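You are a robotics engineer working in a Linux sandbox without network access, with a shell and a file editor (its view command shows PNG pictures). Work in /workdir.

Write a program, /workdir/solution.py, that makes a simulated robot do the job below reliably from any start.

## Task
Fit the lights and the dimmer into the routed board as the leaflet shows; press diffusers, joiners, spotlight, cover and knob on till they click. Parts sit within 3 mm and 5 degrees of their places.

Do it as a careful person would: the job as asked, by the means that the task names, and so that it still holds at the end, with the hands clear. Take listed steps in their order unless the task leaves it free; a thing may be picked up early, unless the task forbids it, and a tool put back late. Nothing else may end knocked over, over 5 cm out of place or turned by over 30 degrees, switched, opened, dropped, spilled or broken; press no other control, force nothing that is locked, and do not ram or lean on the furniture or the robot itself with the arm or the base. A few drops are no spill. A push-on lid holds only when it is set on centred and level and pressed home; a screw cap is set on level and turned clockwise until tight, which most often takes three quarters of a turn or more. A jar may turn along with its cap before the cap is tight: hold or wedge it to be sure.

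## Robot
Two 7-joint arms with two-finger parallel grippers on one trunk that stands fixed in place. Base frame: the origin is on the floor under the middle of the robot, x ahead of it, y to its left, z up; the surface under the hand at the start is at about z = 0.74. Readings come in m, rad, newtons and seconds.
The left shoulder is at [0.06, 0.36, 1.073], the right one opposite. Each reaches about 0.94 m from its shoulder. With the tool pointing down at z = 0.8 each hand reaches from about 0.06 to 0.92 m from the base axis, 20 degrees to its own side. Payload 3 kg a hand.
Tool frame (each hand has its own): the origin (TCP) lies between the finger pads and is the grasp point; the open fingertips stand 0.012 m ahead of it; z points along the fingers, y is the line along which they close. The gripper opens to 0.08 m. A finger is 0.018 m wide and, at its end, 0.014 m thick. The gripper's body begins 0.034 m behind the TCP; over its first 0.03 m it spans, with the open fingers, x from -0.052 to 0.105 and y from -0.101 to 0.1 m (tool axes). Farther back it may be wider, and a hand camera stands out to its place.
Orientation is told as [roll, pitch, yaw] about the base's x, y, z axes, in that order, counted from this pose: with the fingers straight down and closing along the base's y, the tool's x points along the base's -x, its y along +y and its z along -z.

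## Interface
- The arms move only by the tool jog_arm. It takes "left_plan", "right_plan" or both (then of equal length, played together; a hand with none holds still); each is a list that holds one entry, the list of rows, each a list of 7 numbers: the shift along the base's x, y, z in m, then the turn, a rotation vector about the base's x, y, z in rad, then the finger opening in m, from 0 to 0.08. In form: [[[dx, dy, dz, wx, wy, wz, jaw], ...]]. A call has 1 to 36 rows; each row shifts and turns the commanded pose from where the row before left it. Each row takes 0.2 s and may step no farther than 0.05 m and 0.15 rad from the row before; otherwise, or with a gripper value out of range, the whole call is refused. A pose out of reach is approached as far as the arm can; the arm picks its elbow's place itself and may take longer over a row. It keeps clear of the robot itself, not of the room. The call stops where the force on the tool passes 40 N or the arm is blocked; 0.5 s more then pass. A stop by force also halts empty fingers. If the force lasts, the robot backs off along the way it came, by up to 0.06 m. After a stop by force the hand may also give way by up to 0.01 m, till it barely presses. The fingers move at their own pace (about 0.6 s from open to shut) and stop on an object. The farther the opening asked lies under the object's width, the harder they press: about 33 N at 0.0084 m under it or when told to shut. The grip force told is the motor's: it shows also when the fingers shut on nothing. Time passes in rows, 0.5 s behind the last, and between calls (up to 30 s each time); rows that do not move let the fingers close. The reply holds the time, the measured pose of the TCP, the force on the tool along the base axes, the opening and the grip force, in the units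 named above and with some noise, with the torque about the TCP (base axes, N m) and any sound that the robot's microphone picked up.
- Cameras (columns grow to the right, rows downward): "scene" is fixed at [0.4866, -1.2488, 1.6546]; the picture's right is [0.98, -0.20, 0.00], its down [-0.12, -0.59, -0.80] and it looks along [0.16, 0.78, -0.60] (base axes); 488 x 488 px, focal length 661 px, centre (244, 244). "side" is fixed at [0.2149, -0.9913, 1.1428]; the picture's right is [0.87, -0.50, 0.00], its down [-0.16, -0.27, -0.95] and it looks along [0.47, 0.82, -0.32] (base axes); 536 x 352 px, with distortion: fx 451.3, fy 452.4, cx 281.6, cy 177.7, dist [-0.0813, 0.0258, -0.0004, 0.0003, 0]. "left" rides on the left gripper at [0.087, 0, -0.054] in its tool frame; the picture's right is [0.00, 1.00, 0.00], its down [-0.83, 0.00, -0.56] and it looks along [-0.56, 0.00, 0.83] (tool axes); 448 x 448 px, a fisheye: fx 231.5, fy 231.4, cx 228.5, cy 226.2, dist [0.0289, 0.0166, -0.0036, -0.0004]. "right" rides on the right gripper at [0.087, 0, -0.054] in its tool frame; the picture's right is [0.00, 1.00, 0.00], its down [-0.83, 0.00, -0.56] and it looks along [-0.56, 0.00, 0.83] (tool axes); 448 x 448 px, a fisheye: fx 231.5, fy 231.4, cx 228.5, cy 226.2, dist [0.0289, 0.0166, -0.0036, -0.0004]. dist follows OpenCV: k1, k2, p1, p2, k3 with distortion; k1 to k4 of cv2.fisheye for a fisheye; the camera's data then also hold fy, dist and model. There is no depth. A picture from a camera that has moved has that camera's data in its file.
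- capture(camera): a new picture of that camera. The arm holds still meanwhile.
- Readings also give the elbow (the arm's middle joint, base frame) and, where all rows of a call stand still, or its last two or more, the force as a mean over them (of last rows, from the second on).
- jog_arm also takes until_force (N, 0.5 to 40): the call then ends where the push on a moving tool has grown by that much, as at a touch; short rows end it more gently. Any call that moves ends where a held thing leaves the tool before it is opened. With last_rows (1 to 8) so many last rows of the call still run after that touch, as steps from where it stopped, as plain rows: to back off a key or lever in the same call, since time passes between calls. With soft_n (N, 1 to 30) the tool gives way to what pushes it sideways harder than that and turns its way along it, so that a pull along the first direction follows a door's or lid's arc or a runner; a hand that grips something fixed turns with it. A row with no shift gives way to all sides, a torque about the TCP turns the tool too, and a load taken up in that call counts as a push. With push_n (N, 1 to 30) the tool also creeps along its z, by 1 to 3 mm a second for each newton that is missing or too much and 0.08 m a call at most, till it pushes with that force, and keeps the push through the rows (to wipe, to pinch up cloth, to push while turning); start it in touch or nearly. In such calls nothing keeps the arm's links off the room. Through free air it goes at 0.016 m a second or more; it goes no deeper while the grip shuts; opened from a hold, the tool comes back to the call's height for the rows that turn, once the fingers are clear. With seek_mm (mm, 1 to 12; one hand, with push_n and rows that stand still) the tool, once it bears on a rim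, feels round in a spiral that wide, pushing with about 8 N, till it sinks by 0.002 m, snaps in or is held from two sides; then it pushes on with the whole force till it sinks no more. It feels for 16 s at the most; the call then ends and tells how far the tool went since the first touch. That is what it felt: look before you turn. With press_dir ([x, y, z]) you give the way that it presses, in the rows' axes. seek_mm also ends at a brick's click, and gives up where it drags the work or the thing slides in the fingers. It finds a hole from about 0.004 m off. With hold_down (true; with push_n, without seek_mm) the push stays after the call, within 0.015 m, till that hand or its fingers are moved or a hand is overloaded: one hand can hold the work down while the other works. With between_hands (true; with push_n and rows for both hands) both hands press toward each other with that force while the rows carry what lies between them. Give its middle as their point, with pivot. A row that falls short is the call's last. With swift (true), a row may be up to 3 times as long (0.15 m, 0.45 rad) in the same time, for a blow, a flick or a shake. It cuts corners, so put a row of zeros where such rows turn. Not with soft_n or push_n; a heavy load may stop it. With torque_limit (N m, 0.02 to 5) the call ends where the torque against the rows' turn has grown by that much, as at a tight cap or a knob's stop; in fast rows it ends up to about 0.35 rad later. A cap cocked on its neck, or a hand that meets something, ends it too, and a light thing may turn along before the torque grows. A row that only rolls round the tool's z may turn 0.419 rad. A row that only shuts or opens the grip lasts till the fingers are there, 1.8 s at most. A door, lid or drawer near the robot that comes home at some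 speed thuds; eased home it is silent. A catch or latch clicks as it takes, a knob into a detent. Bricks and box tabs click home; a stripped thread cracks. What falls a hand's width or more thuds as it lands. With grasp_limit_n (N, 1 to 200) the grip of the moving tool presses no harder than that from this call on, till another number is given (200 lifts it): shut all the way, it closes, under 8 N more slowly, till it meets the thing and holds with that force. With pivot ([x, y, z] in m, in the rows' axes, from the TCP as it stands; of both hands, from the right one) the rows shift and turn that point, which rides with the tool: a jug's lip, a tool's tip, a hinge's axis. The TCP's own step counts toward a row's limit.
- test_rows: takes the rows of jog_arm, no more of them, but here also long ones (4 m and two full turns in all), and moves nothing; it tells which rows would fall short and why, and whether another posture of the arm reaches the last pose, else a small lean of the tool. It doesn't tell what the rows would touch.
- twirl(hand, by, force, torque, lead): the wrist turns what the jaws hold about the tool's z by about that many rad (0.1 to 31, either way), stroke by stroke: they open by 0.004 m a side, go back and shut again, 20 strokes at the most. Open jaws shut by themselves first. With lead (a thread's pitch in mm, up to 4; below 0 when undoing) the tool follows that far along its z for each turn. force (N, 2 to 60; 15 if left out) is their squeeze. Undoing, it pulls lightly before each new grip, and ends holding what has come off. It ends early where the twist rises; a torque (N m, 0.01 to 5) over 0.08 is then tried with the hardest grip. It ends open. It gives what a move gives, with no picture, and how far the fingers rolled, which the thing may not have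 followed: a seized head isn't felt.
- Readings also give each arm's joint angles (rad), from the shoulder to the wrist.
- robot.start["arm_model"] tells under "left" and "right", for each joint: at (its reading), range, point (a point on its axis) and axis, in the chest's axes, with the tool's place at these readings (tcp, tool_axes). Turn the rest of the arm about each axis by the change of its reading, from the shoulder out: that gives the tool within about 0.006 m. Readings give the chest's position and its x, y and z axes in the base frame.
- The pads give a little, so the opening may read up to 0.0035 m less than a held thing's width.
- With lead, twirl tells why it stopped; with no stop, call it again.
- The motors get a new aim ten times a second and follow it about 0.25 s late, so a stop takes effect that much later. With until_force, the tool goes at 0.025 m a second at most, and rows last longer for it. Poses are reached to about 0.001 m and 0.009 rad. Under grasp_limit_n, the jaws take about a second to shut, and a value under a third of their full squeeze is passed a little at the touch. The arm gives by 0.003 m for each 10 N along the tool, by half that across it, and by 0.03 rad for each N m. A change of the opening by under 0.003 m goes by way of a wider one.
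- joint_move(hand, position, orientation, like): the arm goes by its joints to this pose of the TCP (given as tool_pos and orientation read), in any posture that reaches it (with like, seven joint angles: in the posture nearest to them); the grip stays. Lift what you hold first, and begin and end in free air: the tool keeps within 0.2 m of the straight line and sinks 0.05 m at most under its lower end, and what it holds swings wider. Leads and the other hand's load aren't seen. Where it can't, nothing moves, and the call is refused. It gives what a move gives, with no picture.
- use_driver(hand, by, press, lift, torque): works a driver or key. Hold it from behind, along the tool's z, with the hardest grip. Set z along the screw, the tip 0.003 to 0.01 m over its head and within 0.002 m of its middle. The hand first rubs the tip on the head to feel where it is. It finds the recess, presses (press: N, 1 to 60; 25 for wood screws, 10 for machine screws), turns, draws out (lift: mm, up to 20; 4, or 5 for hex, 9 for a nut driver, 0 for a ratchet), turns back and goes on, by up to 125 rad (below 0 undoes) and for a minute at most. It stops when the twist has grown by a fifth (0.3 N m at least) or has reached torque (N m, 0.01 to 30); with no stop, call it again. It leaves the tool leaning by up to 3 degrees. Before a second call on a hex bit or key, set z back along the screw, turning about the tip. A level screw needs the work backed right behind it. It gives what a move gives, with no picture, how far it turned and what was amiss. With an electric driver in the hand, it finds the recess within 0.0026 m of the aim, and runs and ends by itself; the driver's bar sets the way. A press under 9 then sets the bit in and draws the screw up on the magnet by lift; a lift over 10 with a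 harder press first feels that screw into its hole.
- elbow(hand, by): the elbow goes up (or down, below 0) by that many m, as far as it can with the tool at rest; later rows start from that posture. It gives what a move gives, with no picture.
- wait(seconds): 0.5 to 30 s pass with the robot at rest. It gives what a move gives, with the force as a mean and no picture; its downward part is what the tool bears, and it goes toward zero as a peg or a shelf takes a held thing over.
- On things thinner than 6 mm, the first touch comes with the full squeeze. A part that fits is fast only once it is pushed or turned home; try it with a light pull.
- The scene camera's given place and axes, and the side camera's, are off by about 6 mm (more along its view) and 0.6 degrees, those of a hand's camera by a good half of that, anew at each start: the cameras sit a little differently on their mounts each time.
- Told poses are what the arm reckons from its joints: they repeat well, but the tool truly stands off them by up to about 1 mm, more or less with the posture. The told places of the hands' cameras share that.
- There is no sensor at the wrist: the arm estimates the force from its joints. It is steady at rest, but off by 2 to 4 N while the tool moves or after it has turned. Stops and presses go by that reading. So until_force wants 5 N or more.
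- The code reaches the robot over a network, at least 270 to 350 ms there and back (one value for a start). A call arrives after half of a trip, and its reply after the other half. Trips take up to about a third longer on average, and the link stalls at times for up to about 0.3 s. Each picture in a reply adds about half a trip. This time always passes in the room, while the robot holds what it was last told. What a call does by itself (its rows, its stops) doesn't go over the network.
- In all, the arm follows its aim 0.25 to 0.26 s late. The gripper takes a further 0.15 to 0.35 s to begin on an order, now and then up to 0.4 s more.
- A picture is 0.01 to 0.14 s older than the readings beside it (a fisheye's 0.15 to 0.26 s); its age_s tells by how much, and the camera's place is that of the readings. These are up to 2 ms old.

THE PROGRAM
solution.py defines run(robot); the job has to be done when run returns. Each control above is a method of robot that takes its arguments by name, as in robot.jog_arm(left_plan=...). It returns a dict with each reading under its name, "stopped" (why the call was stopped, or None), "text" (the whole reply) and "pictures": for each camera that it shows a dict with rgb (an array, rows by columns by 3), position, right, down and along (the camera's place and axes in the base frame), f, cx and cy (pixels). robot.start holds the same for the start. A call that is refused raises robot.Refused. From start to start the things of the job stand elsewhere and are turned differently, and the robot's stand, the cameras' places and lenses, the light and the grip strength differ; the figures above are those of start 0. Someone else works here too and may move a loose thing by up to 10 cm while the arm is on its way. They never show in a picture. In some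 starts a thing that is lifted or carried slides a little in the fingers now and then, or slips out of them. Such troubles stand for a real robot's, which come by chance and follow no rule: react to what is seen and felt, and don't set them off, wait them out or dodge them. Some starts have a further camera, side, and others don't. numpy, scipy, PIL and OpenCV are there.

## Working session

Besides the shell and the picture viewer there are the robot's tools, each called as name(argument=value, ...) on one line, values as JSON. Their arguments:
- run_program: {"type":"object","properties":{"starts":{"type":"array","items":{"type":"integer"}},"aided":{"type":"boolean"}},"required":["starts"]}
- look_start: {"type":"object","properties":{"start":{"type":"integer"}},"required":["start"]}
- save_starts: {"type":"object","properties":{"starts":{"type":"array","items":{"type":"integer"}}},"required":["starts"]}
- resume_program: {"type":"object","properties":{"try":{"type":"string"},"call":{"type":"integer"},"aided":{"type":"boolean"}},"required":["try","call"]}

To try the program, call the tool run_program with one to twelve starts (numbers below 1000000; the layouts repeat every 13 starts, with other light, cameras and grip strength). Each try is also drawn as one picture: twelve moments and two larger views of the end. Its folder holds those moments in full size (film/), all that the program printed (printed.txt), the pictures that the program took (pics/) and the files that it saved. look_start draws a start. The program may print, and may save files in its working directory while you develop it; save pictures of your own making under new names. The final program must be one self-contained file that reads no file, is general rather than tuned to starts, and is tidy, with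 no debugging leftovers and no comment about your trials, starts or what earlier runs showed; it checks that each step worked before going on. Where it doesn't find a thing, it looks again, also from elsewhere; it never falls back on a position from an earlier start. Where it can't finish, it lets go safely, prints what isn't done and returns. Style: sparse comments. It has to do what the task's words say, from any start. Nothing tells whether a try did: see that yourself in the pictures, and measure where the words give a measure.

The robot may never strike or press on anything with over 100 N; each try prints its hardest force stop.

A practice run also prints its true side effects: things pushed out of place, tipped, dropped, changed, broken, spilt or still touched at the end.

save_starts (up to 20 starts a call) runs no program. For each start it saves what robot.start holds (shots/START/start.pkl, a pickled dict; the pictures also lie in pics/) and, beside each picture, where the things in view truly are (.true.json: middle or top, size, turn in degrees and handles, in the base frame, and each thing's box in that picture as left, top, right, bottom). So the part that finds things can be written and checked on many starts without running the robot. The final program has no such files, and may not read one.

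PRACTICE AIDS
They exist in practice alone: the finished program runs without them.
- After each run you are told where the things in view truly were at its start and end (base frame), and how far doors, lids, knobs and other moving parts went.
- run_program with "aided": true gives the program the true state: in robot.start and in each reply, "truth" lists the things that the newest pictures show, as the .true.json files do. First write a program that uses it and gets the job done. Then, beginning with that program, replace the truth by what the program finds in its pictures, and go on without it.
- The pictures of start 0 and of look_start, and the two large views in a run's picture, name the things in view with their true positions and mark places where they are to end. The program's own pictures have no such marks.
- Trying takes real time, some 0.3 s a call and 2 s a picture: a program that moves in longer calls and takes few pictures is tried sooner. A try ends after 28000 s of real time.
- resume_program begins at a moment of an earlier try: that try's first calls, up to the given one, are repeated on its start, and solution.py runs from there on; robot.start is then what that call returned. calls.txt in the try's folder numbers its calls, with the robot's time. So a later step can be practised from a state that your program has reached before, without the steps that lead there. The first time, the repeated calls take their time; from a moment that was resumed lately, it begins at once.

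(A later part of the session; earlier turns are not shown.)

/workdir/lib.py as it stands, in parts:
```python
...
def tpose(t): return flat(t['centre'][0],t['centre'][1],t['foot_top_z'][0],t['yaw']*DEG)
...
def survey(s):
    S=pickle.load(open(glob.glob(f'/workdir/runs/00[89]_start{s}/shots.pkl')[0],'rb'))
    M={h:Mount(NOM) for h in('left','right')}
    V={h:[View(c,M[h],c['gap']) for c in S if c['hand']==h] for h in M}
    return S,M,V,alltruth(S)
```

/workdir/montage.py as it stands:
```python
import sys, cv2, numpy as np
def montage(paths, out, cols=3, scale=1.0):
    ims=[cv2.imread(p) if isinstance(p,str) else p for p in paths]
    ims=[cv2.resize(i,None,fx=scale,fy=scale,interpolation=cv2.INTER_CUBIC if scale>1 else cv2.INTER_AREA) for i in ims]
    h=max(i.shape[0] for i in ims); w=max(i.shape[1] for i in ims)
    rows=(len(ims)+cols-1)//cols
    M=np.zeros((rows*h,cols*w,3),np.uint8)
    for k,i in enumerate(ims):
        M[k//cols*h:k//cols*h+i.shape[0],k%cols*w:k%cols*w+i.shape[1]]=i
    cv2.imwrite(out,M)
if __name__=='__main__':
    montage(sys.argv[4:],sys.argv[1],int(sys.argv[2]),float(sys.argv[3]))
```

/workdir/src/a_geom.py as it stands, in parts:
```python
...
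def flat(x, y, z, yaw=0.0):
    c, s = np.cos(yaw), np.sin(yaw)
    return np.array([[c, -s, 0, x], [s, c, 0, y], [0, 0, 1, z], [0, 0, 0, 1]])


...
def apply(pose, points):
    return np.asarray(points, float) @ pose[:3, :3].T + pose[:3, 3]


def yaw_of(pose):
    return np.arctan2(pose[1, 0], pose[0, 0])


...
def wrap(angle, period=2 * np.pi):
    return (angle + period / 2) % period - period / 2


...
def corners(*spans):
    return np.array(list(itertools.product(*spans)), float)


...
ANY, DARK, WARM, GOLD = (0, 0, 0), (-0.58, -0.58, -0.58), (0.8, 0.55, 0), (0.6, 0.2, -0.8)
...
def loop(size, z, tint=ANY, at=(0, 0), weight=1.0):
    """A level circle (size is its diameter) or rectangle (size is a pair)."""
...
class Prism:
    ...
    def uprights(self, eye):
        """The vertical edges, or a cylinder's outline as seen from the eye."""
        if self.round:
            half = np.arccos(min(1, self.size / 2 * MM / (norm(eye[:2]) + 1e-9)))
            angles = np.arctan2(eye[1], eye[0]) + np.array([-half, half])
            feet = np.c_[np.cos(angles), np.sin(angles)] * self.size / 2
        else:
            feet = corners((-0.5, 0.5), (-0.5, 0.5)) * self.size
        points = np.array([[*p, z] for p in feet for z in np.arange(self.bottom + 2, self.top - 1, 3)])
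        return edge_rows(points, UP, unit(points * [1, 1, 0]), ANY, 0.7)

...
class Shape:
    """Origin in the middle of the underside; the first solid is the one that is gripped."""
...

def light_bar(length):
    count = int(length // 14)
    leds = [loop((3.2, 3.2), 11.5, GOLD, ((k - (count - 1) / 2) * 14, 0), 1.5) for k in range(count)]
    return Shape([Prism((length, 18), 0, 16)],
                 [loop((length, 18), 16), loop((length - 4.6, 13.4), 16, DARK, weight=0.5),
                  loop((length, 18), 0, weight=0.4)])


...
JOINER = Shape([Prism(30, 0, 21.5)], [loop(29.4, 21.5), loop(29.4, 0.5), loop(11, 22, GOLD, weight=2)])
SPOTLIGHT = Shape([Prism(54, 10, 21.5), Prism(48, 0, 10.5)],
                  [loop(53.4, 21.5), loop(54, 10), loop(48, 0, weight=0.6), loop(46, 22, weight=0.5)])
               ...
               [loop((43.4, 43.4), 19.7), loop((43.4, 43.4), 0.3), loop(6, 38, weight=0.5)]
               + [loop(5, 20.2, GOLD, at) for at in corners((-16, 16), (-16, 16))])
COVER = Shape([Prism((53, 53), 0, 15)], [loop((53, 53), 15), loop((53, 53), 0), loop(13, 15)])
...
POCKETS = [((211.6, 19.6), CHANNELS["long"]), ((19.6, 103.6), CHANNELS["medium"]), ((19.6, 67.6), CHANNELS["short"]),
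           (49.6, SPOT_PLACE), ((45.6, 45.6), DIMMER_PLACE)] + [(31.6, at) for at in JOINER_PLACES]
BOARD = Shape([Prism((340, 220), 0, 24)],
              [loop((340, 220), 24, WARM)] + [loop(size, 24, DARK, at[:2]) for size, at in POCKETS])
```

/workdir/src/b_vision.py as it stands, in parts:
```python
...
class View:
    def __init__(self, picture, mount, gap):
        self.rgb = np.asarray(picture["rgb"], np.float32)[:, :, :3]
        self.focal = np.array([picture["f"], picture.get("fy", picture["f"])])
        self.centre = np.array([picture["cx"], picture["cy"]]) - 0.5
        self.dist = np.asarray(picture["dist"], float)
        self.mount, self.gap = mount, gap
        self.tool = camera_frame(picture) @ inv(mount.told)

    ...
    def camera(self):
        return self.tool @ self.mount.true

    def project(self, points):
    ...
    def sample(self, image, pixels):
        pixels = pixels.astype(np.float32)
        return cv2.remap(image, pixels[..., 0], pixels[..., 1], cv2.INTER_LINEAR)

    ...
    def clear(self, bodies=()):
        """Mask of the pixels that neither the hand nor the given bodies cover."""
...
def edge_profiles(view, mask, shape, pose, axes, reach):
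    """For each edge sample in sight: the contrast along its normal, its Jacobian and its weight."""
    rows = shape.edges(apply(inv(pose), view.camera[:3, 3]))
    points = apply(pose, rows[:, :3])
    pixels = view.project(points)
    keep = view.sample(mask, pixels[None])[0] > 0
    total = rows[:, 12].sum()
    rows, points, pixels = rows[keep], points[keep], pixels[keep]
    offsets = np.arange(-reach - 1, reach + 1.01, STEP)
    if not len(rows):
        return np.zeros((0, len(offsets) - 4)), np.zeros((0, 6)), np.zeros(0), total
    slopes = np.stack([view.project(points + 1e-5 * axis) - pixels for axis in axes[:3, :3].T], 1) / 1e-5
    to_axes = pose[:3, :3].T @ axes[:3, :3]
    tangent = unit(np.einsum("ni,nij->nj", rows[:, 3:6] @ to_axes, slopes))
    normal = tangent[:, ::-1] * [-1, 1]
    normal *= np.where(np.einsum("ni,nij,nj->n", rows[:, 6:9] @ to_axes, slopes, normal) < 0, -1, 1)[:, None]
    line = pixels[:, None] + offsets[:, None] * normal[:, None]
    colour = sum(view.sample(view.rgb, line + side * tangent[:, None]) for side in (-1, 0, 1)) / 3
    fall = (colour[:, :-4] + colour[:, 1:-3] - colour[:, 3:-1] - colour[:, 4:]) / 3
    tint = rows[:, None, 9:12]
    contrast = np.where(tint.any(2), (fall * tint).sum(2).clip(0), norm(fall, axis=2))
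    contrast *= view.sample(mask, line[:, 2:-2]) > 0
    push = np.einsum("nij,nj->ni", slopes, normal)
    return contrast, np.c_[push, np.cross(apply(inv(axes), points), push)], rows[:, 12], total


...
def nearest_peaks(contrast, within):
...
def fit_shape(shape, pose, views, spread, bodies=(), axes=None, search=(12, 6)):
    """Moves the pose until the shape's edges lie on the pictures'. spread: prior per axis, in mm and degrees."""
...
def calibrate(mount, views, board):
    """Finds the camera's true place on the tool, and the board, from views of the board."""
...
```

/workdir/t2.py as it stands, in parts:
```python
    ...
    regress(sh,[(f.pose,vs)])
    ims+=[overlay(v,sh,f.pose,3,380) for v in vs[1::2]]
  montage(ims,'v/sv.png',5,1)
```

View /workdir/v/sv.png

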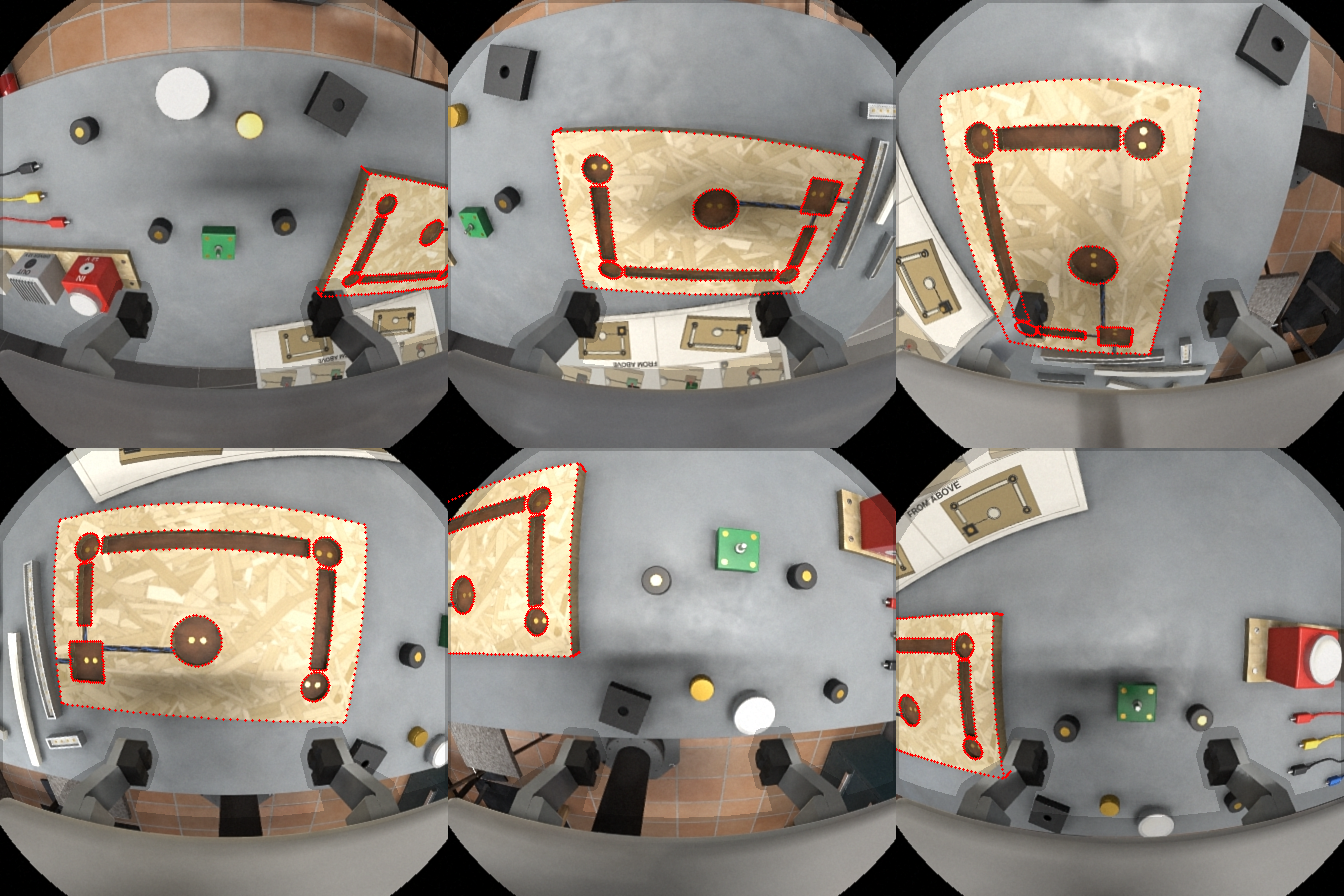

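```bash
cd /workdir && python3 - <<'E'
s=open('src/a_geom.py').read()
s=s.replace("for z in np.arange(self.bottom + 2, self.top - 1, 3)])","for z in np.arange(self.bottom + 1.8, self.top - 1, 3)])")
open('src/a_geom.py','w').write(s)
s=open('t2.py').read()
s=s.replace("    ims+=[overlay","""    if 'light bar' in n or 'module' in n:
        for z in ((6,8,10,12) if 'bar' in n else (20,20.5,21)):
            out=[]
            for v in vs:
                L=sh.length/2; x,y=np.meshgrid(np.arange(-L,L,2e-4),np.arange(-sh.width/2,sh.width/2,2e-4)); p=v.project(apply(f.pose,np.stack([x,y,0*x+z*1e-3],-1)))
                im=v.sample(v.rgb,p); g=(im[...,0]-im[...,2])*v.sample(v.clear(),p); g-=np.median(g)
                k,l,st,ce=cv2.connectedComponentsWithStats((g>0.5*np.percentile(g,99.5)).astype(np.uint8))
                P=np.array([[ (c[0]*.2-L*1e3),c[1]*.2-sh.width*500,s[2]*.2,s[3]*.2] for c,s in zip(ce[1:],st[1:]) if s[4]>60]); 
                if len(P): P=P[np.argsort(P[:,0])]; out.append(P if 'module' in n and z==20.5 else np.r_[P[0,0],P[-1,0],len(P),np.median(np.diff(P[:,0])) if len(P)>1 else 0,np.median(P[:,1:],0)])
            if 'bar' in n or z==20.5: print('  z',z,*[np.round(o,1).tolist() for o in out])
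    ims+=[overlay""")
open('t2.py','w').write(s)
E
python3 t2.py
```

```text
long light bar [-0.29 -0.18  0.04] sup 0.79 [([0.0, 0.0], 0.9), ([-0.0, 0.1], 0.85), ([-0.3, -0.5], 0.75), ([0.2, 0.0], 0.88)]
   loop z 16.0 size [210.  18.] n 296 w 0.99  d(size,z) [-0.08 -0.15  0.69] mad 0.15
   loop z 16.0 size [205.4  13.4] n 280 w 0.94  d(size,z) [-0.84 -0.66  0.36] mad 0.19
   loop z 0.0 size [210.  18.] n 32 w 0.46  d(size,z) [ 0.   -0.62  0.94] mad 0.76
  z 6 [-94.0, 101.1, 16.0, 13.0, 0.1, 3.9, 3.2] [-94.0, 65.1, 12.0, 13.3, 0.2, 3.9, 3.2] [-99.0, 99.4, 16.0, 13.3, -5.4, 4.5, 4.0] [-100.8, 95.4, 15.0, 13.1, -0.1, 4.0, 3.0]
  z 8 [-93.9, 98.5, 16.0, 12.8, 0.1, 3.8, 3.2] [-93.9, 62.1, 13.0, 13.0, 0.1, 3.6, 3.0] [-97.2, 97.5, 16.0, 13.0, -3.6, 4.3, 3.8] [-98.3, 94.8, 15.0, 12.9, -0.0, 4.0, 3.0]
  z 10 [-93.9, 96.0, 16.0, 12.6, 0.0, 3.8, 3.0] [-93.9, 59.2, 13.0, 12.8, 0.1, 3.6, 3.0] [-95.4, 95.6, 16.0, 12.8, -1.8, 4.2, 3.7] [-95.7, 94.3, 15.0, 12.7, -0.0, 3.8, 3.0]
  z 12 [-93.9, 93.5, 16.0, 12.5, 0.0, 3.8, 3.0] [-93.9, 56.3, 13.0, 12.5, 0.0, 3.6, 3.0] [-93.7, 93.7, 16.0, 12.5, 0.0, 4.0, 3.6] [-93.2, 93.8, 15.0, 12.5, 0.0, 3.8, 3.0]
short light bar [-0.32 -0.4   0.01] sup 0.71 [([0.0, -0.0], 0.75), ([0.2, 0.1], 0.63), ([0.3, -0.5], 0.82), ([-0.2, 0.2], 0.8)]
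   loop z 16.0 size [66. 18.] n 184 w 0.96  d(size,z) [-0.12 -0.24  0.23] mad 0.26
   loop z 16.0 size [61.4 13.4] n 160 w 0.86  d(size,z) [-0.52 -0.6  -0.27] mad 0.29
   loop z 0.0 size [66. 18.] n 88 w 0.70  d(size,z) [0.37 0.84 1.63] mad 0.27
  z 6 [-20.5, 18.5, 4.0, 13.0, -3.4, 4.2, 4.2] [-21.5, 18.2, 4.0, 13.2, -5.1, 4.2, 4.1] [-24.7, 14.9, 4.0, 13.2, 1.3, 4.5, 3.6] [-18.7, 20.6, 4.0, 13.1, 2.3, 3.8, 3.6]
  z 8 [-19.9, 18.6, 4.0, 12.8, -2.2, 4.2, 4.2] [-20.6, 18.4, 4.0, 13.0, -3.4, 4.0, 3.9] [-22.6, 16.2, 4.0, 12.9, 0.8, 4.4, 3.5] [-18.7, 20.0, 4.0, 12.9, 1.4, 3.8, 3.5]
  z 10 [-19.2, 18.8, 4.0, 12.6, -1.0, 4.1, 4.1] [-19.6, 18.6, 4.0, 12.7, -1.7, 3.9, 3.8] [-20.5, 17.6, 4.0, 12.7, 0.2, 4.5, 3.4] [-18.7, 19.4, 4.0, 12.7, 0.5, 3.7, 3.4]
  z 12 [-18.5, 18.9, 4.0, 12.5, 0.2, 4.1, 3.9] [-18.6, 18.9, 4.0, 12.5, 0.0, 3.9, 3.8] [-18.4, 18.9, 4.0, 12.5, -0.4, 4.3, 3.4] [-18.7, 18.8, 4.0, 12.5, -0.5, 3.6, 3.3]
dimmer module [ 0.32  0.33 -0.01] sup 0.64 [([0.2, 0.0], 0.73), ([0.1, 0.2], 0.65), ([-0.1, -0.1], 0.72), ([-0.4, -0.3], 0.55)]
   loop z 19.7 size [43.4 43.4] n 240 w 0.90  d(size,z) [-0.1   0.05 -0.05] mad 0.22
   loop z 0.3 size [43.4 43.4] n 120 w 0.92  d(size,z) [ 0.17 -0.15  0.43] mad 0.13
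   loop z 38.0 size [6. 6.] n 32 w 0.98  d(size,z) [-0.25 -0.15 -0.65] mad 0.43
   loop z 20.2 size [37. 37.] n 128 w 0.82  d(size,z) [ 0.65  0.49 -1.15] mad 0.98
  z 20.5 [[-15.1, 15.0, 5.2, 5.0], [15.0, 15.0, 6.2, 6.2], [15.1, -14.9, 4.6, 4.6]] [[-14.8, 15.1, 3.8, 3.6], [15.1, -15.2, 4.0, 4.2], [15.2, 14.8, 5.8, 5.8]] [[-15.1, 15.3, 5.6, 5.8], [-15.1, -14.7, 5.2, 5.2], [14.8, 15.3, 6.2, 6.2], [14.9, -14.7, 6.0, 6.0]] [[-15.1, 15.2, 6.2, 6.2], [14.8, -15.2, 4.2, 4.0], [15.0, 15.2, 3.8, 3.6]]
long diffuser [ 0.16 -0.31  0.16] sup 0.55 [([0.5, 0.8], 0.82), ([0.7, 0.7], 0.81), ([-0.2, -0.0], 0.66), ([-0.4, -0.0], 0.71)]
   loop z 13.5 size [210.  18.] n 269 w 0.98  d(size,z) [-0.08  0.33  0.94] mad 0.29
   loop z 16.0 size [210.  13.] n 280 w 0.89  d(size,z) [-0.57  0.42  1.22] mad 0.28
   loop z 5.0 size [210.  18.] n 96 w 0.94  d(size,z) [ 0.   -0.39  0.68] mad 0.17
medium diffuser [ 0.23 -0.19  0.05] sup 0.58 [([0.2, 0.1], 0.65), ([0.1, 0.0], 0.68), ([-0.2, -0.8], 0.65), ([-1.0, -0.0], 0.82)]
   loop z 13.5 size [102.  18.] n 191 w 0.99  d(size,z) [-0.23  0.5   1.13] mad 0.28
   loop z 16.0 size [102.  13.] n 192 w 0.69  d(size,z) [-1.02  0.12  1.51] mad 0.42
   loop z 5.0 size [102.  18.] n 99 w 0.99  d(size,z) [0.66 0.19 1.24] mad 0.09
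short diffuser [0.55 0.2  0.05] sup 0.50 [([0.6, 0.3], 0.63), ([0.8, -0.1], 0.55), ([-0.0, -0.9], 0.76), ([-0.9, 0.1], 0.78)]
   loop z 13.5 size [66. 18.] n 171 w 0.98  d(size,z) [-1.05  0.43  1.3 ] mad 0.26
   loop z 16.0 size [66. 13.] n 168 w 0.68  d(size,z) [-0.43  0.22  1.42] mad 0.33
   loop z 5.0 size [66. 18.] n 88 w 0.98  d(size,z) [-0.22 -0.18  1.12] mad 0.15
round joiner [ 0.32  0.19 -0.01] sup 0.63 [([0.2, 0.2], 0.65), ([-0.2, 0.2], 0.54), ([-0.1, -0.1], 0.73), ([0.2, -0.2], 0.66)]
   loop z 21.5 size [29.31 29.36] n 116 w 0.89  d(size,z) [ 0.24 -0.52] mad 0.36
   loop z 0.5 size [29.31 29.36] n 59 w 0.95  d(size,z) [0.24 0.76] mad 0.42
   loop z 22.0 size [10.78 10.89] n 44 w 0.87  d(size,z) [0.71 0.17] mad 0.34
round joiner [ 0.43  0.51 -0.01] sup 0.62 [([0.1, 0.2], 0.65), ([0.1, 0.2], 0.55), ([-0.0, -0.1], 0.71), ([-0.0, -0.2], 0.62)]
   loop z 21.5 size [29.31 29.36] n 116 w 0.86  d(size,z) [ 0.36 -0.57] mad 0.33
   loop z 0.5 size [29.31 29.36] n 60 w 0.93  d(size,z) [0.18 0.82] mad 0.35
   loop z 22.0 size [10.78 10.89] n 44 w 0.87  d(size,z) [0.74 0.29] mad 0.28
round joiner [ 0.22  0.23 -0.01] sup 0.60 [([-0.1, 0.1], 0.62), ([0.1, 0.3], 0.56), ([0.0, 0.2], 0.71), ([0.1, -0.4], 0.63)]
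   loop z 21.5 size [29.31 29.36] n 116 w 0.85  d(size,z) [ 0.27 -0.53] mad 0.32
   loop z 0.5 size [29.31 29.36] n 63 w 0.92  d(size,z) [0.2  0.94] mad 0.28
   loop z 22.0 size [10.78 10.89] n 44 w 0.87  d(size,z) [0.71 0.34] mad 0.32
dimmer cover [0.11 0.19 0.02] sup 0.75 [([0.2, 0.1], 0.77), ([0.2, 0.1], 0.78), ([-0.1, -0.0], 0.86), ([-0.1, -0.5], 0.78)]
   loop z 15.0 size [53. 53.] n 256 w 0.88  d(size,z) [-0.12 -0.08  0.01] mad 0.17
   loop z 0.0 size [53. 53.] n 98 w 0.91  d(size,z) [0.76 0.27 1.06] mad 0.20
   loop z 15.0 size [12.81 12.91] n 52 w 0.88  d(size,z) [-0.21  0.38 -0.22] mad 0.59
```

```bash
cd /workdir && python3 - <<'E'
s=open('src/a_geom.py').read()
a=s.index("def light_bar"); b=s.index("SPOTLIGHT =")
s=s[:a]+'''def led_places(length):
    count = int((length - 8) / 12.5)
    return (np.arange(count) - (count - 1) / 2) * 12.5


def light_bar(length):
    leds = [loop((4, 3.2), 12, GOLD, (x, 0), 1.5) for x in led_places(length)]
    return Shape([Prism((length, 18), 0, 16)],
                 [loop((length, 18), 16), loop((length - 5, 13), 16, DARK, weight=0.5),
                  loop((length, 18), 0, weight=0.4), *leds])


def diffuser(length):
    return Shape([Prism((length, 18), 6, 14.5), Prism((length, 15), 13, 16), Prism((length - 6, 11.4), 0, 6.5)],
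                 [loop((length, 18), 14.5), loop((length, 15), 16, weight=0.7), loop((length, 18), 6)])


JOINER = Shape([Prism(30, 0, 22)], [loop(30, 21), loop(30, 1), loop(12, 22.2, GOLD, weight=2)])
'''+s[b:]
s=s.replace("loop(5, 20.2, GOLD, at) for at in corners((-16, 16), (-16, 16))","loop(6, 20.3, GOLD, at) for at in corners((-15, 15), (-15, 15))")
open('src/a_geom.py','w').write(s)
s=open('t2.py').read()
s=s.replace("if 'light bar' in n or 'module' in n:","if 0:")
open('t2.py','w').write(s)
E
cat > t3.py <<'E'
from lib import *
for s in range(13,26):
    S,M,V,T=survey(s); b=tpose([t for t in T if 'board' in t['name']][0]); out=''
    for h in M:
        B=calibrate(M[h],V[h][1:],b); out+=' |'
        for gam in (1,1.5,2.2):
            r=[]
            for v in V[h][2:5]:
                o=v.rgb; v.rgb=((o/255)**gam*255).astype(np.float32)
                f=fit_shape(BOARD,B,[v],(1,1,.7,.2,.2,.3),search=())
                sh=Shape([Prism((340,220),0,24)],[loop(size, 24, DARK, at[:2]) for size, at in POCKETS])
                c,J,w,_=edge_profiles(v,v.clear(),sh,f.pose,f.pose,3); off,pk=nearest_peaks(c,1.5); r+=list(off[pk>15]); v.rgb=o
            out+=' %5.2f'%np.median(r)
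    print(s,out)
E
python3 t3.py; python3 t2.py | grep -A3 -E "^(long l|short l|short d|long d|dimmer m)"
```

```text
13  | -0.56 -0.35 -0.11 | -0.51 -0.31 -0.08
14  | -0.48 -0.29 -0.07 | -0.34 -0.20 -0.07
15  | -0.26 -0.15 -0.04 | -0.53 -0.33 -0.08
16  | -0.46 -0.29 -0.07 | -0.30 -0.17 -0.05
17  | -0.25 -0.14 -0.03 | -0.24 -0.13 -0.02
18  | -0.47 -0.30 -0.09 | -0.22 -0.13 -0.02
19  | -0.24 -0.14 -0.04 | -0.44 -0.26 -0.07
20  | -0.27 -0.16 -0.06 | -0.37 -0.22 -0.06
21  | -0.32 -0.19 -0.05 | -0.26 -0.15 -0.04
22  | -0.34 -0.21 -0.07 | -0.22 -0.13 -0.03
23  | -0.27 -0.16 -0.05 | -0.45 -0.28 -0.07
24  | -0.40 -0.25 -0.10 | -0.42 -0.26 -0.06
25  | -0.52 -0.33 -0.09 | -0.26 -0.15 -0.04
long light bar [-0.29 -0.17  0.05] sup 0.82 [([0.0, 0.0], 0.92), ([-0.0, 0.1], 0.9), ([-0.2, -0.5], 0.77), ([0.1, 0.0], 0.92)]
   loop z 16.0 size [210.  18.] n 296 w 0.99  d(size,z) [-0.08 -0.15  0.69] mad 0.15
   loop z 16.0 size [205.  13.] n 280 w 0.94  d(size,z) [-0.45 -0.27  0.36] mad 0.19
   loop z 0.0 size [210.  18.] n 32 w 0.46  d(size,z) [ 0.   -0.62  0.94] mad 0.76
short light bar [-0.31 -0.4   0.01] sup 0.73 [([-0.0, -0.0], 0.76), ([0.2, 0.1], 0.63), ([0.3, -0.5], 0.83), ([-0.2, 0.2], 0.84)]
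   loop z 16.0 size [66. 18.] n 184 w 0.96  d(size,z) [-0.12 -0.24  0.23] mad 0.25
   loop z 16.0 size [61. 13.] n 160 w 0.87  d(size,z) [-0.11 -0.2  -0.28] mad 0.30
   loop z 0.0 size [66. 18.] n 88 w 0.70  d(size,z) [0.37 0.82 1.61] mad 0.28
dimmer module [0.31 0.31 0.  ] sup 0.72 [([0.2, 0.1], 0.82), ([0.2, 0.3], 0.74), ([-0.1, -0.1], 0.83), ([-0.3, -0.2], 0.62)]
   loop z 19.7 size [43.4 43.4] n 240 w 0.90  d(size,z) [-0.11  0.04 -0.05] mad 0.21
   loop z 0.3 size [43.4 43.4] n 120 w 0.92  d(size,z) [ 0.2  -0.12  0.5 ] mad 0.12
   loop z 38.0 size [6. 6.] n 32 w 0.98  d(size,z) [-0.24 -0.2  -0.66] mad 0.43
--
long diffuser [ 0.05 -0.42  0.07] sup 0.67 [([-0.0, 0.2], 0.76), ([0.1, 0.6], 0.74), ([-0.3, -0.0], 0.61), ([-0.0, 0.2], 0.66)]
   loop z 14.5 size [210.  18.] n 267 w 0.98  d(size,z) [0.12 0.31 0.07] mad 0.27
   loop z 16.0 size [210.  15.] n 288 w 0.97  d(size,z) [-0.55 -1.43  1.33] mad 0.40
   loop z 6.0 size [210.  18.] n 96 w 0.92  d(size,z) [0.   0.   0.22] mad 0.10
--
short diffuser [0.47 0.27 0.06] sup 0.60 [([0.3, 0.2], 0.66), ([0.3, 0.0], 0.55), ([-0.2, -0.3], 0.79), ([-0.7, 0.0], 0.64)]
   loop z 14.5 size [66. 18.] n 168 w 0.98  d(size,z) [-1.1   0.43  0.34] mad 0.23
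   loop z 16.0 size [66. 15.] n 176 w 0.91  d(size,z) [-1.13  3.28 -1.06] mad 0.33
   loop z 6.0 size [66. 18.] n 88 w 0.98  d(size,z) [-0.15 -0.16  0.26] mad 0.12
```

```bash
cd /workdir && python3 - <<'E'
s=open('src/b_vision.py').read()
s=s.replace('''        self.rgb = np.asarray(picture["rgb"], np.float32)[:, :, :3]
''','''        self.rgb = np.asarray(picture["rgb"], np.float32)[:, :, :3]
        self.light = (self.rgb / 255) ** 2.2
''')
s=s.replace('''    colour = sum(view.sample(view.rgb, line + side * tangent[:, None]) for side in (-1, 0, 1)) / 3
''','''    colour = sum(view.sample(view.light, line + side * tangent[:, None]) for side in (-1, 0, 1)) / 3
    colour *= 116 / (colour.mean((1, 2), keepdims=True) + 0.004) ** 0.55
''')
open('src/b_vision.py','w').write(s)
s=open('src/a_geom.py').read()
s=s.replace("Prism((length, 15), 13, 16)","Prism((length, 13), 13, 17)").replace("loop((length, 15), 16, weight=0.7)","loop((length, 13), 17, weight=0.7)")
open('src/a_geom.py','w').write(s)
E
python3 t2.py | cut -c1-150 | grep -v -A0 "xxx" | awk '/round joiner/{n++} n<2 || /cover/ {p=1} n>=2 && /joiner/ {p=0} p'
```

```text
long light bar [-0.3  -0.19  0.04] sup 0.82 [([0.1, 0.0], 0.92), ([-0.0, 0.1], 0.9), ([-0.2, -0.5], 0.77), ([0.1, 0.0], 0.91)]
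   loop z 16.0 size [210.  18.] n 296 w 0.99  d(size,z) [-0.15 -0.39  0.64] mad 0.16
   loop z 16.0 size [205.  13.] n 280 w 0.95  d(size,z) [-0.36 -0.19  0.36] mad 0.18
   loop z 0.0 size [210.  18.] n 32 w 0.47  d(size,z) [ 0.   -0.63  0.95] mad 0.77
short light bar [-0.34 -0.41  0.01] sup 0.72 [([0.0, -0.0], 0.75), ([0.2, 0.1], 0.63), ([0.3, -0.6], 0.79), ([-0.2, 0.2], 0.85)]
   loop z 16.0 size [66. 18.] n 184 w 0.96  d(size,z) [-0.28 -0.52  0.14] mad 0.26
   loop z 16.0 size [61. 13.] n 160 w 0.87  d(size,z) [-0.02 -0.05 -0.23] mad 0.29
   loop z 0.0 size [66. 18.] n 88 w 0.69  d(size,z) [0.27 0.61 1.3 ] mad 0.30
dimmer module [0.29 0.33 0.01] sup 0.69 [([0.2, 0.0], 0.77), ([0.1, 0.2], 0.72), ([-0.1, -0.1], 0.8), ([-0.4, -0.4], 0.56)]
   loop z 19.7 size [43.4 43.4] n 240 w 0.90  d(size,z) [-0.26 -0.03  0.19] mad 0.30
   loop z 0.3 size [43.4 43.4] n 120 w 0.90  d(size,z) [0.58 0.18 0.58] mad 0.15
   loop z 38.0 size [6. 6.] n 32 w 0.97  d(size,z) [-0.56 -0.82 -0.73] mad 0.37
   loop z 20.3 size [36. 36.] n 128 w 0.80  d(size,z) [-0.57 -0.53  0.11] mad 0.23
long diffuser [ 0.06 -0.47  0.05] sup 0.79 [([0.0, 0.3], 0.84), ([0.2, 0.1], 0.86), ([-0.2, -0.0], 0.75), ([0.0, -0.1], 0.76)]
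   loop z 14.5 size [210.  18.] n 269 w 0.98  d(size,z) [ 0.11  0.02 -0.  ] mad 0.29
   loop z 17.0 size [210.  13.] n 280 w 0.91  d(size,z) [-0.56  0.34  0.2 ] mad 0.27
   loop z 6.0 size [210.  18.] n 96 w 0.91  d(size,z) [0.   0.13 0.52] mad 0.14
medium diffuser [-0.1  -0.16  0.04] sup 0.73 [([0.3, 0.0], 0.69), ([0.2, 0.0], 0.75), ([-0.1, -0.3], 0.74), ([-0.7, -0.0], 0.87)]
   loop z 14.5 size [102.  18.] n 191 w 0.99  d(size,z) [-0.92  0.2   0.15] mad 0.21
   loop z 17.0 size [102.  13.] n 192 w 0.74  d(size,z) [-0.62  0.15  0.41] mad 0.36
   loop z 6.0 size [102.  18.] n 99 w 0.99  d(size,z) [-0.05 -0.18  0.34] mad 0.09
short diffuser [0.34 0.22 0.05] sup 0.65 [([0.4, 0.3], 0.65), ([0.5, -0.1], 0.55), ([-0.1, -0.4], 0.82), ([-0.6, 0.0], 0.8)]
   loop z 14.5 size [66. 18.] n 171 w 0.98  d(size,z) [-1.37  0.2   0.27] mad 0.25
   loop z 17.0 size [66. 13.] n 168 w 0.73  d(size,z) [-0.46  0.12  0.34] mad 0.29
   loop z 6.0 size [66. 18.] n 88 w 0.97  d(size,z) [-0.49 -0.52  0.26] mad 0.13
round joiner [ 0.52  0.21 -0.01] sup 0.66 [([0.3, 0.2], 0.76), ([0.1, 0.2], 0.73), ([-0.2, -0.2], 0.74), ([0.0, -0.3], 0.58)]
   loop z 21.0 size [30.   29.84] n 120 w 0.87  d(size,z) [ 0.01 -0.01] mad 0.42
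   loop z 1.0 size [30.   29.84] n 65 w 0.93  d(size,z) [-0.29 -0.15] mad 0.30
   loop z 22.2 size [12. 12.] n 48 w 0.92  d(size,z) [-0.73 -0.03] mad 0.33
dimmer cover [0.13 0.18 0.04] sup 0.71 [([0.1, 0.2], 0.75), ([-0.0, 0.2], 0.73), ([-0.2, -0.2], 0.84), ([-0.1, -0.5], 0.72)]
   loop z 15.0 size [53. 53.] n 256 w 0.86  d(size,z) [-0.04  0.04  0.21] mad 0.23
   loop z 0.0 size [53. 53.] n 98 w 0.90  d(size,z) [1.09 0.64 0.91] mad 0.18
   loop z 15.0 size [12.81 12.91] n 52 w 0.78  d(size,z) [ 0.77  0.77 -0.43] mad 0.53
```

```bash
cd /workdir && cat > src/c_find.py <<'E'


# ---------------------------------------------------------------- finding things on the table

class Grid:
    """A top-down raster: rows run along x, columns along y."""

    def __init__(self, low, high, cell):
        self.low, self.cell = np.array(low, float), cell
        self.size = tuple(np.ceil((np.array(high) - low) / cell).astype(int))

    def points(self):
        return np.stack(np.indices(self.size), -1) * self.cell + self.low

    def index(self, points):
        index = ((points[..., :2] - self.low) / self.cell).round().astype(int)
        return index[..., 0].clip(0, self.size[0] - 1), index[..., 1].clip(0, self.size[1] - 1)

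    def footprint(self, points, margin=0.0):
        mask = np.zeros(self.size, np.uint8)
        outline = cv2.convexHull(((points[:, 1::-1] - self.low[::-1]) / self.cell * 16).round().astype(np.int32))
        cv2.fillConvexPoly(mask, outline, 1, shift=4)
        if margin:
            cv2.polylines(mask, [outline], True, 1, max(1, round(2 * margin / self.cell)), shift=4)
        return mask > 0


def ramp(value, start, end):
    return np.clip((value - start) / (end - start), 0, 1)


def pocket_outline(size, at):
    return Prism(size, 23, 24).hull + [at[0] * MM, at[1] * MM, 0]


def from_above(view, points, bodies=()):
    """The picture resampled at the given points, and how well each of them is seen."""
    pixels = view.project(points)
    ray = view.camera[:3, 3] - points
    distance = norm(ray, axis=-1)
    quality = (ray[..., 2].clip(0) / distance) ** 3 / np.maximum(distance, 0.2) ** 2 * 0.04
    smooth = cv2.GaussianBlur(view.rgb, (0, 0), 0.7)
    return view.sample(smooth, pixels) + 4, quality * (view.sample(view.clear(bodies), pixels) > 0)


def table_colour(colour, weight):
    """The commonest near-neutral colour."""
    samples = np.log(colour[weight > 0.05][::7])
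    if len(samples) < 50:
        return np.full(3, 140.0)
    hue = samples - samples.mean(1, keepdims=True)
    for width, centre in ((0.16, np.zeros(3)), (0.08, None), (0.05, None)):
        centre = np.median(hue[near], 0) if centre is None else centre
        near = norm(hue - centre, axis=1) < max(width, np.percentile(norm(hue - centre, axis=1), 5))
    return np.exp(np.median(samples[near], 0))


def colour_maps(views, grid, board=None, bodies=()):
    """How white, black, green, gold, red, wooden and bare each cell looks, merged over the views."""
    on_board = pockets = np.zeros(grid.size, bool)
    if board is not None:
        on_board = grid.footprint(apply(board, BOARD.hull))
        pockets = np.any([grid.footprint(apply(board, pocket_outline(*p)), 0.003) for p in POCKETS], 0)
    height = TABLE + np.where(on_board, 0.036, 0.017 if board is not None else BOARD.height)
    points, total, maps = np.dstack([grid.points(), height]), 1e-9, {}
    for view in views:
        colour, weight = from_above(view, points, bodies)
        colour = np.log(colour / table_colour(colour, weight * ~on_board))
        ground = np.zeros_like(colour)
        for region in (on_board, ~on_board):
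            known = region & ~pockets & (weight > 0)
            if known.sum() > 50:
                filled = np.where(known[..., None], colour, np.median(colour[known], 0))
                coded = (filled * 60 + 160).clip(0, 255).astype(np.uint8)
                ground[region] = (cv2.medianBlur(coded, int(0.055 / grid.cell) * 2 + 1)[region] - 160.0) / 60
        (r, g, b), lift = colour.transpose(2, 0, 1), colour - ground
        neutral = ramp(np.ptp(colour, axis=2), 0.42, 0.25)
        scores = {
            "white": neutral * ramp(np.where(on_board, lift[..., 2] * 1.2, lift[..., 0]), 0.08, 0.26),
            "black": ramp(np.ptp(colour, axis=2), 0.6, 0.35) * ramp(lift.mean(2), -0.22, -0.5) * ~pockets,
            "green": ramp(g - np.maximum(r, b), 0.08, 0.22),
            "gold": ramp(g - b, 0.36, 0.6) * ramp(r - g, 0.5, 0.35) * ramp(r - g, -0.05, 0.05),
            "red": ramp(r - np.maximum(g, b), 0.55, 0.8),
            "wood": ramp(g - b, 0.08, 0.18) * ramp(r - g, 0.24, 0.16) * ramp(r, -0.1, 0.1),
            "bare": ramp(np.ptp(colour, axis=2), 0.16, 0.09) * ramp(abs(lift.mean(2) + 0.1), 0.42, 0.26),
        }
        total = total + weight
        for name, score in scores.items():
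            maps[name] = maps.get(name, 0) + score * weight
    maps = {name: (score / (total + 0.004)).astype(np.float32) for name, score in maps.items()}
    return maps | {"seen": total}


def stencil(shape, yaw, cell):
    """Matched filter: the footprint counts for, a band round it against."""
    half = int(np.hypot(shape.length, shape.width) / 2 / cell) + 7
    x, y = np.abs(((np.stack(np.indices((2 * half + 1,) * 2), -1) - half) * cell @ flat(0, 0, 0, yaw)[:2, :2])
                  .transpose(2, 0, 1))
    if shape.round:
        past = [np.hypot(x, y) - shape.width / 2]
        outside = past[0]
    else:
        past = [x - shape.length / 2, y - shape.width / 2]
        outside = np.maximum(*past)
    inside = ramp(outside, cell / 2, -cell / 2)
    bands = [(outside < 0.01) & (own > 0.003) & (other < 0 if own is not other else True)
             for own, other in zip(past, past[::-1])]
    return (inside / inside.sum() - sum(band / band.sum() for band in bands) * 0.7).astype(np.float32)


def board_stencil(yaw, cell):
    grid = Grid((-0.22, -0.22), (0.22 + cell / 2,) * 2, cell)
    pose = flat(0, 0, 0, yaw)
    holes = np.any([grid.footprint(apply(pose, pocket_outline(*p))) for p in POCKETS], 0)
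    wood = grid.footprint(apply(pose, BOARD.hull))
    band = grid.footprint(apply(pose, BOARD.hull), 0.015) & ~wood
    wood &= ~holes
    return (wood / wood.sum() - 0.6 * holes / holes.sum() - 0.4 * band / band.sum()).astype(np.float32)


def matches(score, grid, stencils, count, least):
    """The best places and headings for a set of (yaw, stencil) in a score map."""
    best, heading = np.full(grid.size, -1, np.float32), np.zeros(grid.size)
    for yaw, kernel in stencils:
        response = cv2.filter2D(score, -1, kernel, borderType=cv2.BORDER_CONSTANT)
        heading[response > best] = yaw
        best = np.maximum(best, response)
    found = []
    while len(found) < count and best.max() > least:
        row, column = np.unravel_index(best.argmax(), grid.size)
        found.append((best[row, column], *(grid.low + np.array([row, column]) * grid.cell), heading[row, column]))
        cv2.circle(best, (int(column), int(row)), int(0.02 / grid.cell), -1, -1)
    return found


def find_board(views):
    grid = Grid((0.4, -0.6), (1.2, 0.6), 0.005)
    stencils = [(yaw, board_stencil(yaw, grid.cell)) for yaw in np.arange(0, 360, 4) * DEG]
    for _, x, y, yaw in matches(colour_maps(views, grid)["wood"], grid, stencils, 1, 0.3):
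        fits = [fit_shape(BOARD, flat(x, y, TABLE, yaw), [v], (7, 7, 4, 0.5, 0.5, 2), search=(20, 10)) for v in views]
        fit = max(fits, key=lambda f: f.support * f.seen)
        if fit.support > 0.5:
            return flat(*fit.pose[:2, 3], TABLE, yaw_of(fit.pose))
    return None
E
cat > t4.py <<'E'
from lib import *
ims=[]
for s in range(13,26):
    S,M,V,T=survey(s); b=tpose([t for t in T if 'board' in t['name']][0]); t0=time.time()
    out=[]
    for vs in ([V['left'][0],V['right'][0]],[V['left'][2]]):
        B=find_board(vs); out.append(None if B is None else np.round(np.r_[(B-b)[:2,3]*1e3,wrap(yaw_of(B)-yaw_of(b))/DEG],1))
    for h in M: B=calibrate(M[h],V[h][1:],b)
    t1=time.time()
    g=Grid((0.5,-0.75),(1.1,0.65),0.002); m=colour_maps(V['left'][1:]+V['right'][1:],g,B)
    print(s,out,t1-t0,time.time()-t1)
    col=dict(white=(255,255,255),black=(255,0,255),green=(0,255,0),gold=(0,200,255),red=(0,0,255),wood=(0,50,80),bare=(70,50,40))
    im=sum(m[k][...,None]*np.array(c) for k,c in col.items()).clip(0,255).astype(np.uint8)[::-1,::-1]
    ims.append(im.copy())
montage(ims[:12],'v/sv.png',3,0.9)
E
python3 t4.py
```

```text
13 [None, array([-0.1,  0.2, -1. ])] 1.0203800201416016 1.2625625133514404
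14 [array([ 2.8, -1.3, -0.1]), array([ 2. , -4.4, -0.2])] 1.0750815868377686 1.2877025604248047
15 [array([ 0.4, -3.1, -0.2]), array([-0.7,  3.7, -0.3])] 1.097127914428711 1.3522911071777344
16 [array([ 1.6, -2.2,  0.8]), array([-0.6, -2.2,  0.8])] 1.1020796298980713 1.3474156856536865
17 [array([-4.4, -2.6,  0.1]), array([-3.9, -1.4,  0. ])] 1.0614678859710693 1.3354697227478027
18 [array([ 1.4, -2. ,  0.4]), array([-0.6, -1.7,  0.4])] 1.0350754261016846 1.2457587718963623
19 [array([ 4.2, -3.4, -0. ]), array([ 4.1, -2.7, -0.1])] 1.0745744705200195 1.2499315738677979
20 [array([ 0.8, -3.8,  0.2]), array([-0. , -1.1,  0.2])] 1.0596370697021484 1.2209734916687012
21 [array([-1.1,  4.5,  0.8]), array([-3.2,  7.7,  0.4])] 1.048234462738037 1.2004401683807373
22 [array([-5.3, -1.2,  0.6]), array([-2.6,  3.6,  0.5])] 1.007840871810913 1.228569507598877
23 [array([-2.8,  0.3,  0.4]), array([5.8, 3.3, 0.3])] 1.04837965965271 1.2357611656188965
24 [array([ 3.7, -4.1,  0.6]), array([ 3.7, -3.6,  0.5])] 1.0501325130462646 1.2287993431091309
25 [array([ 5.4,  2.1, -0.1]), array([ 4.8,  3.2, -0. ])] 1.0594408512115479 1.261131763458252
```

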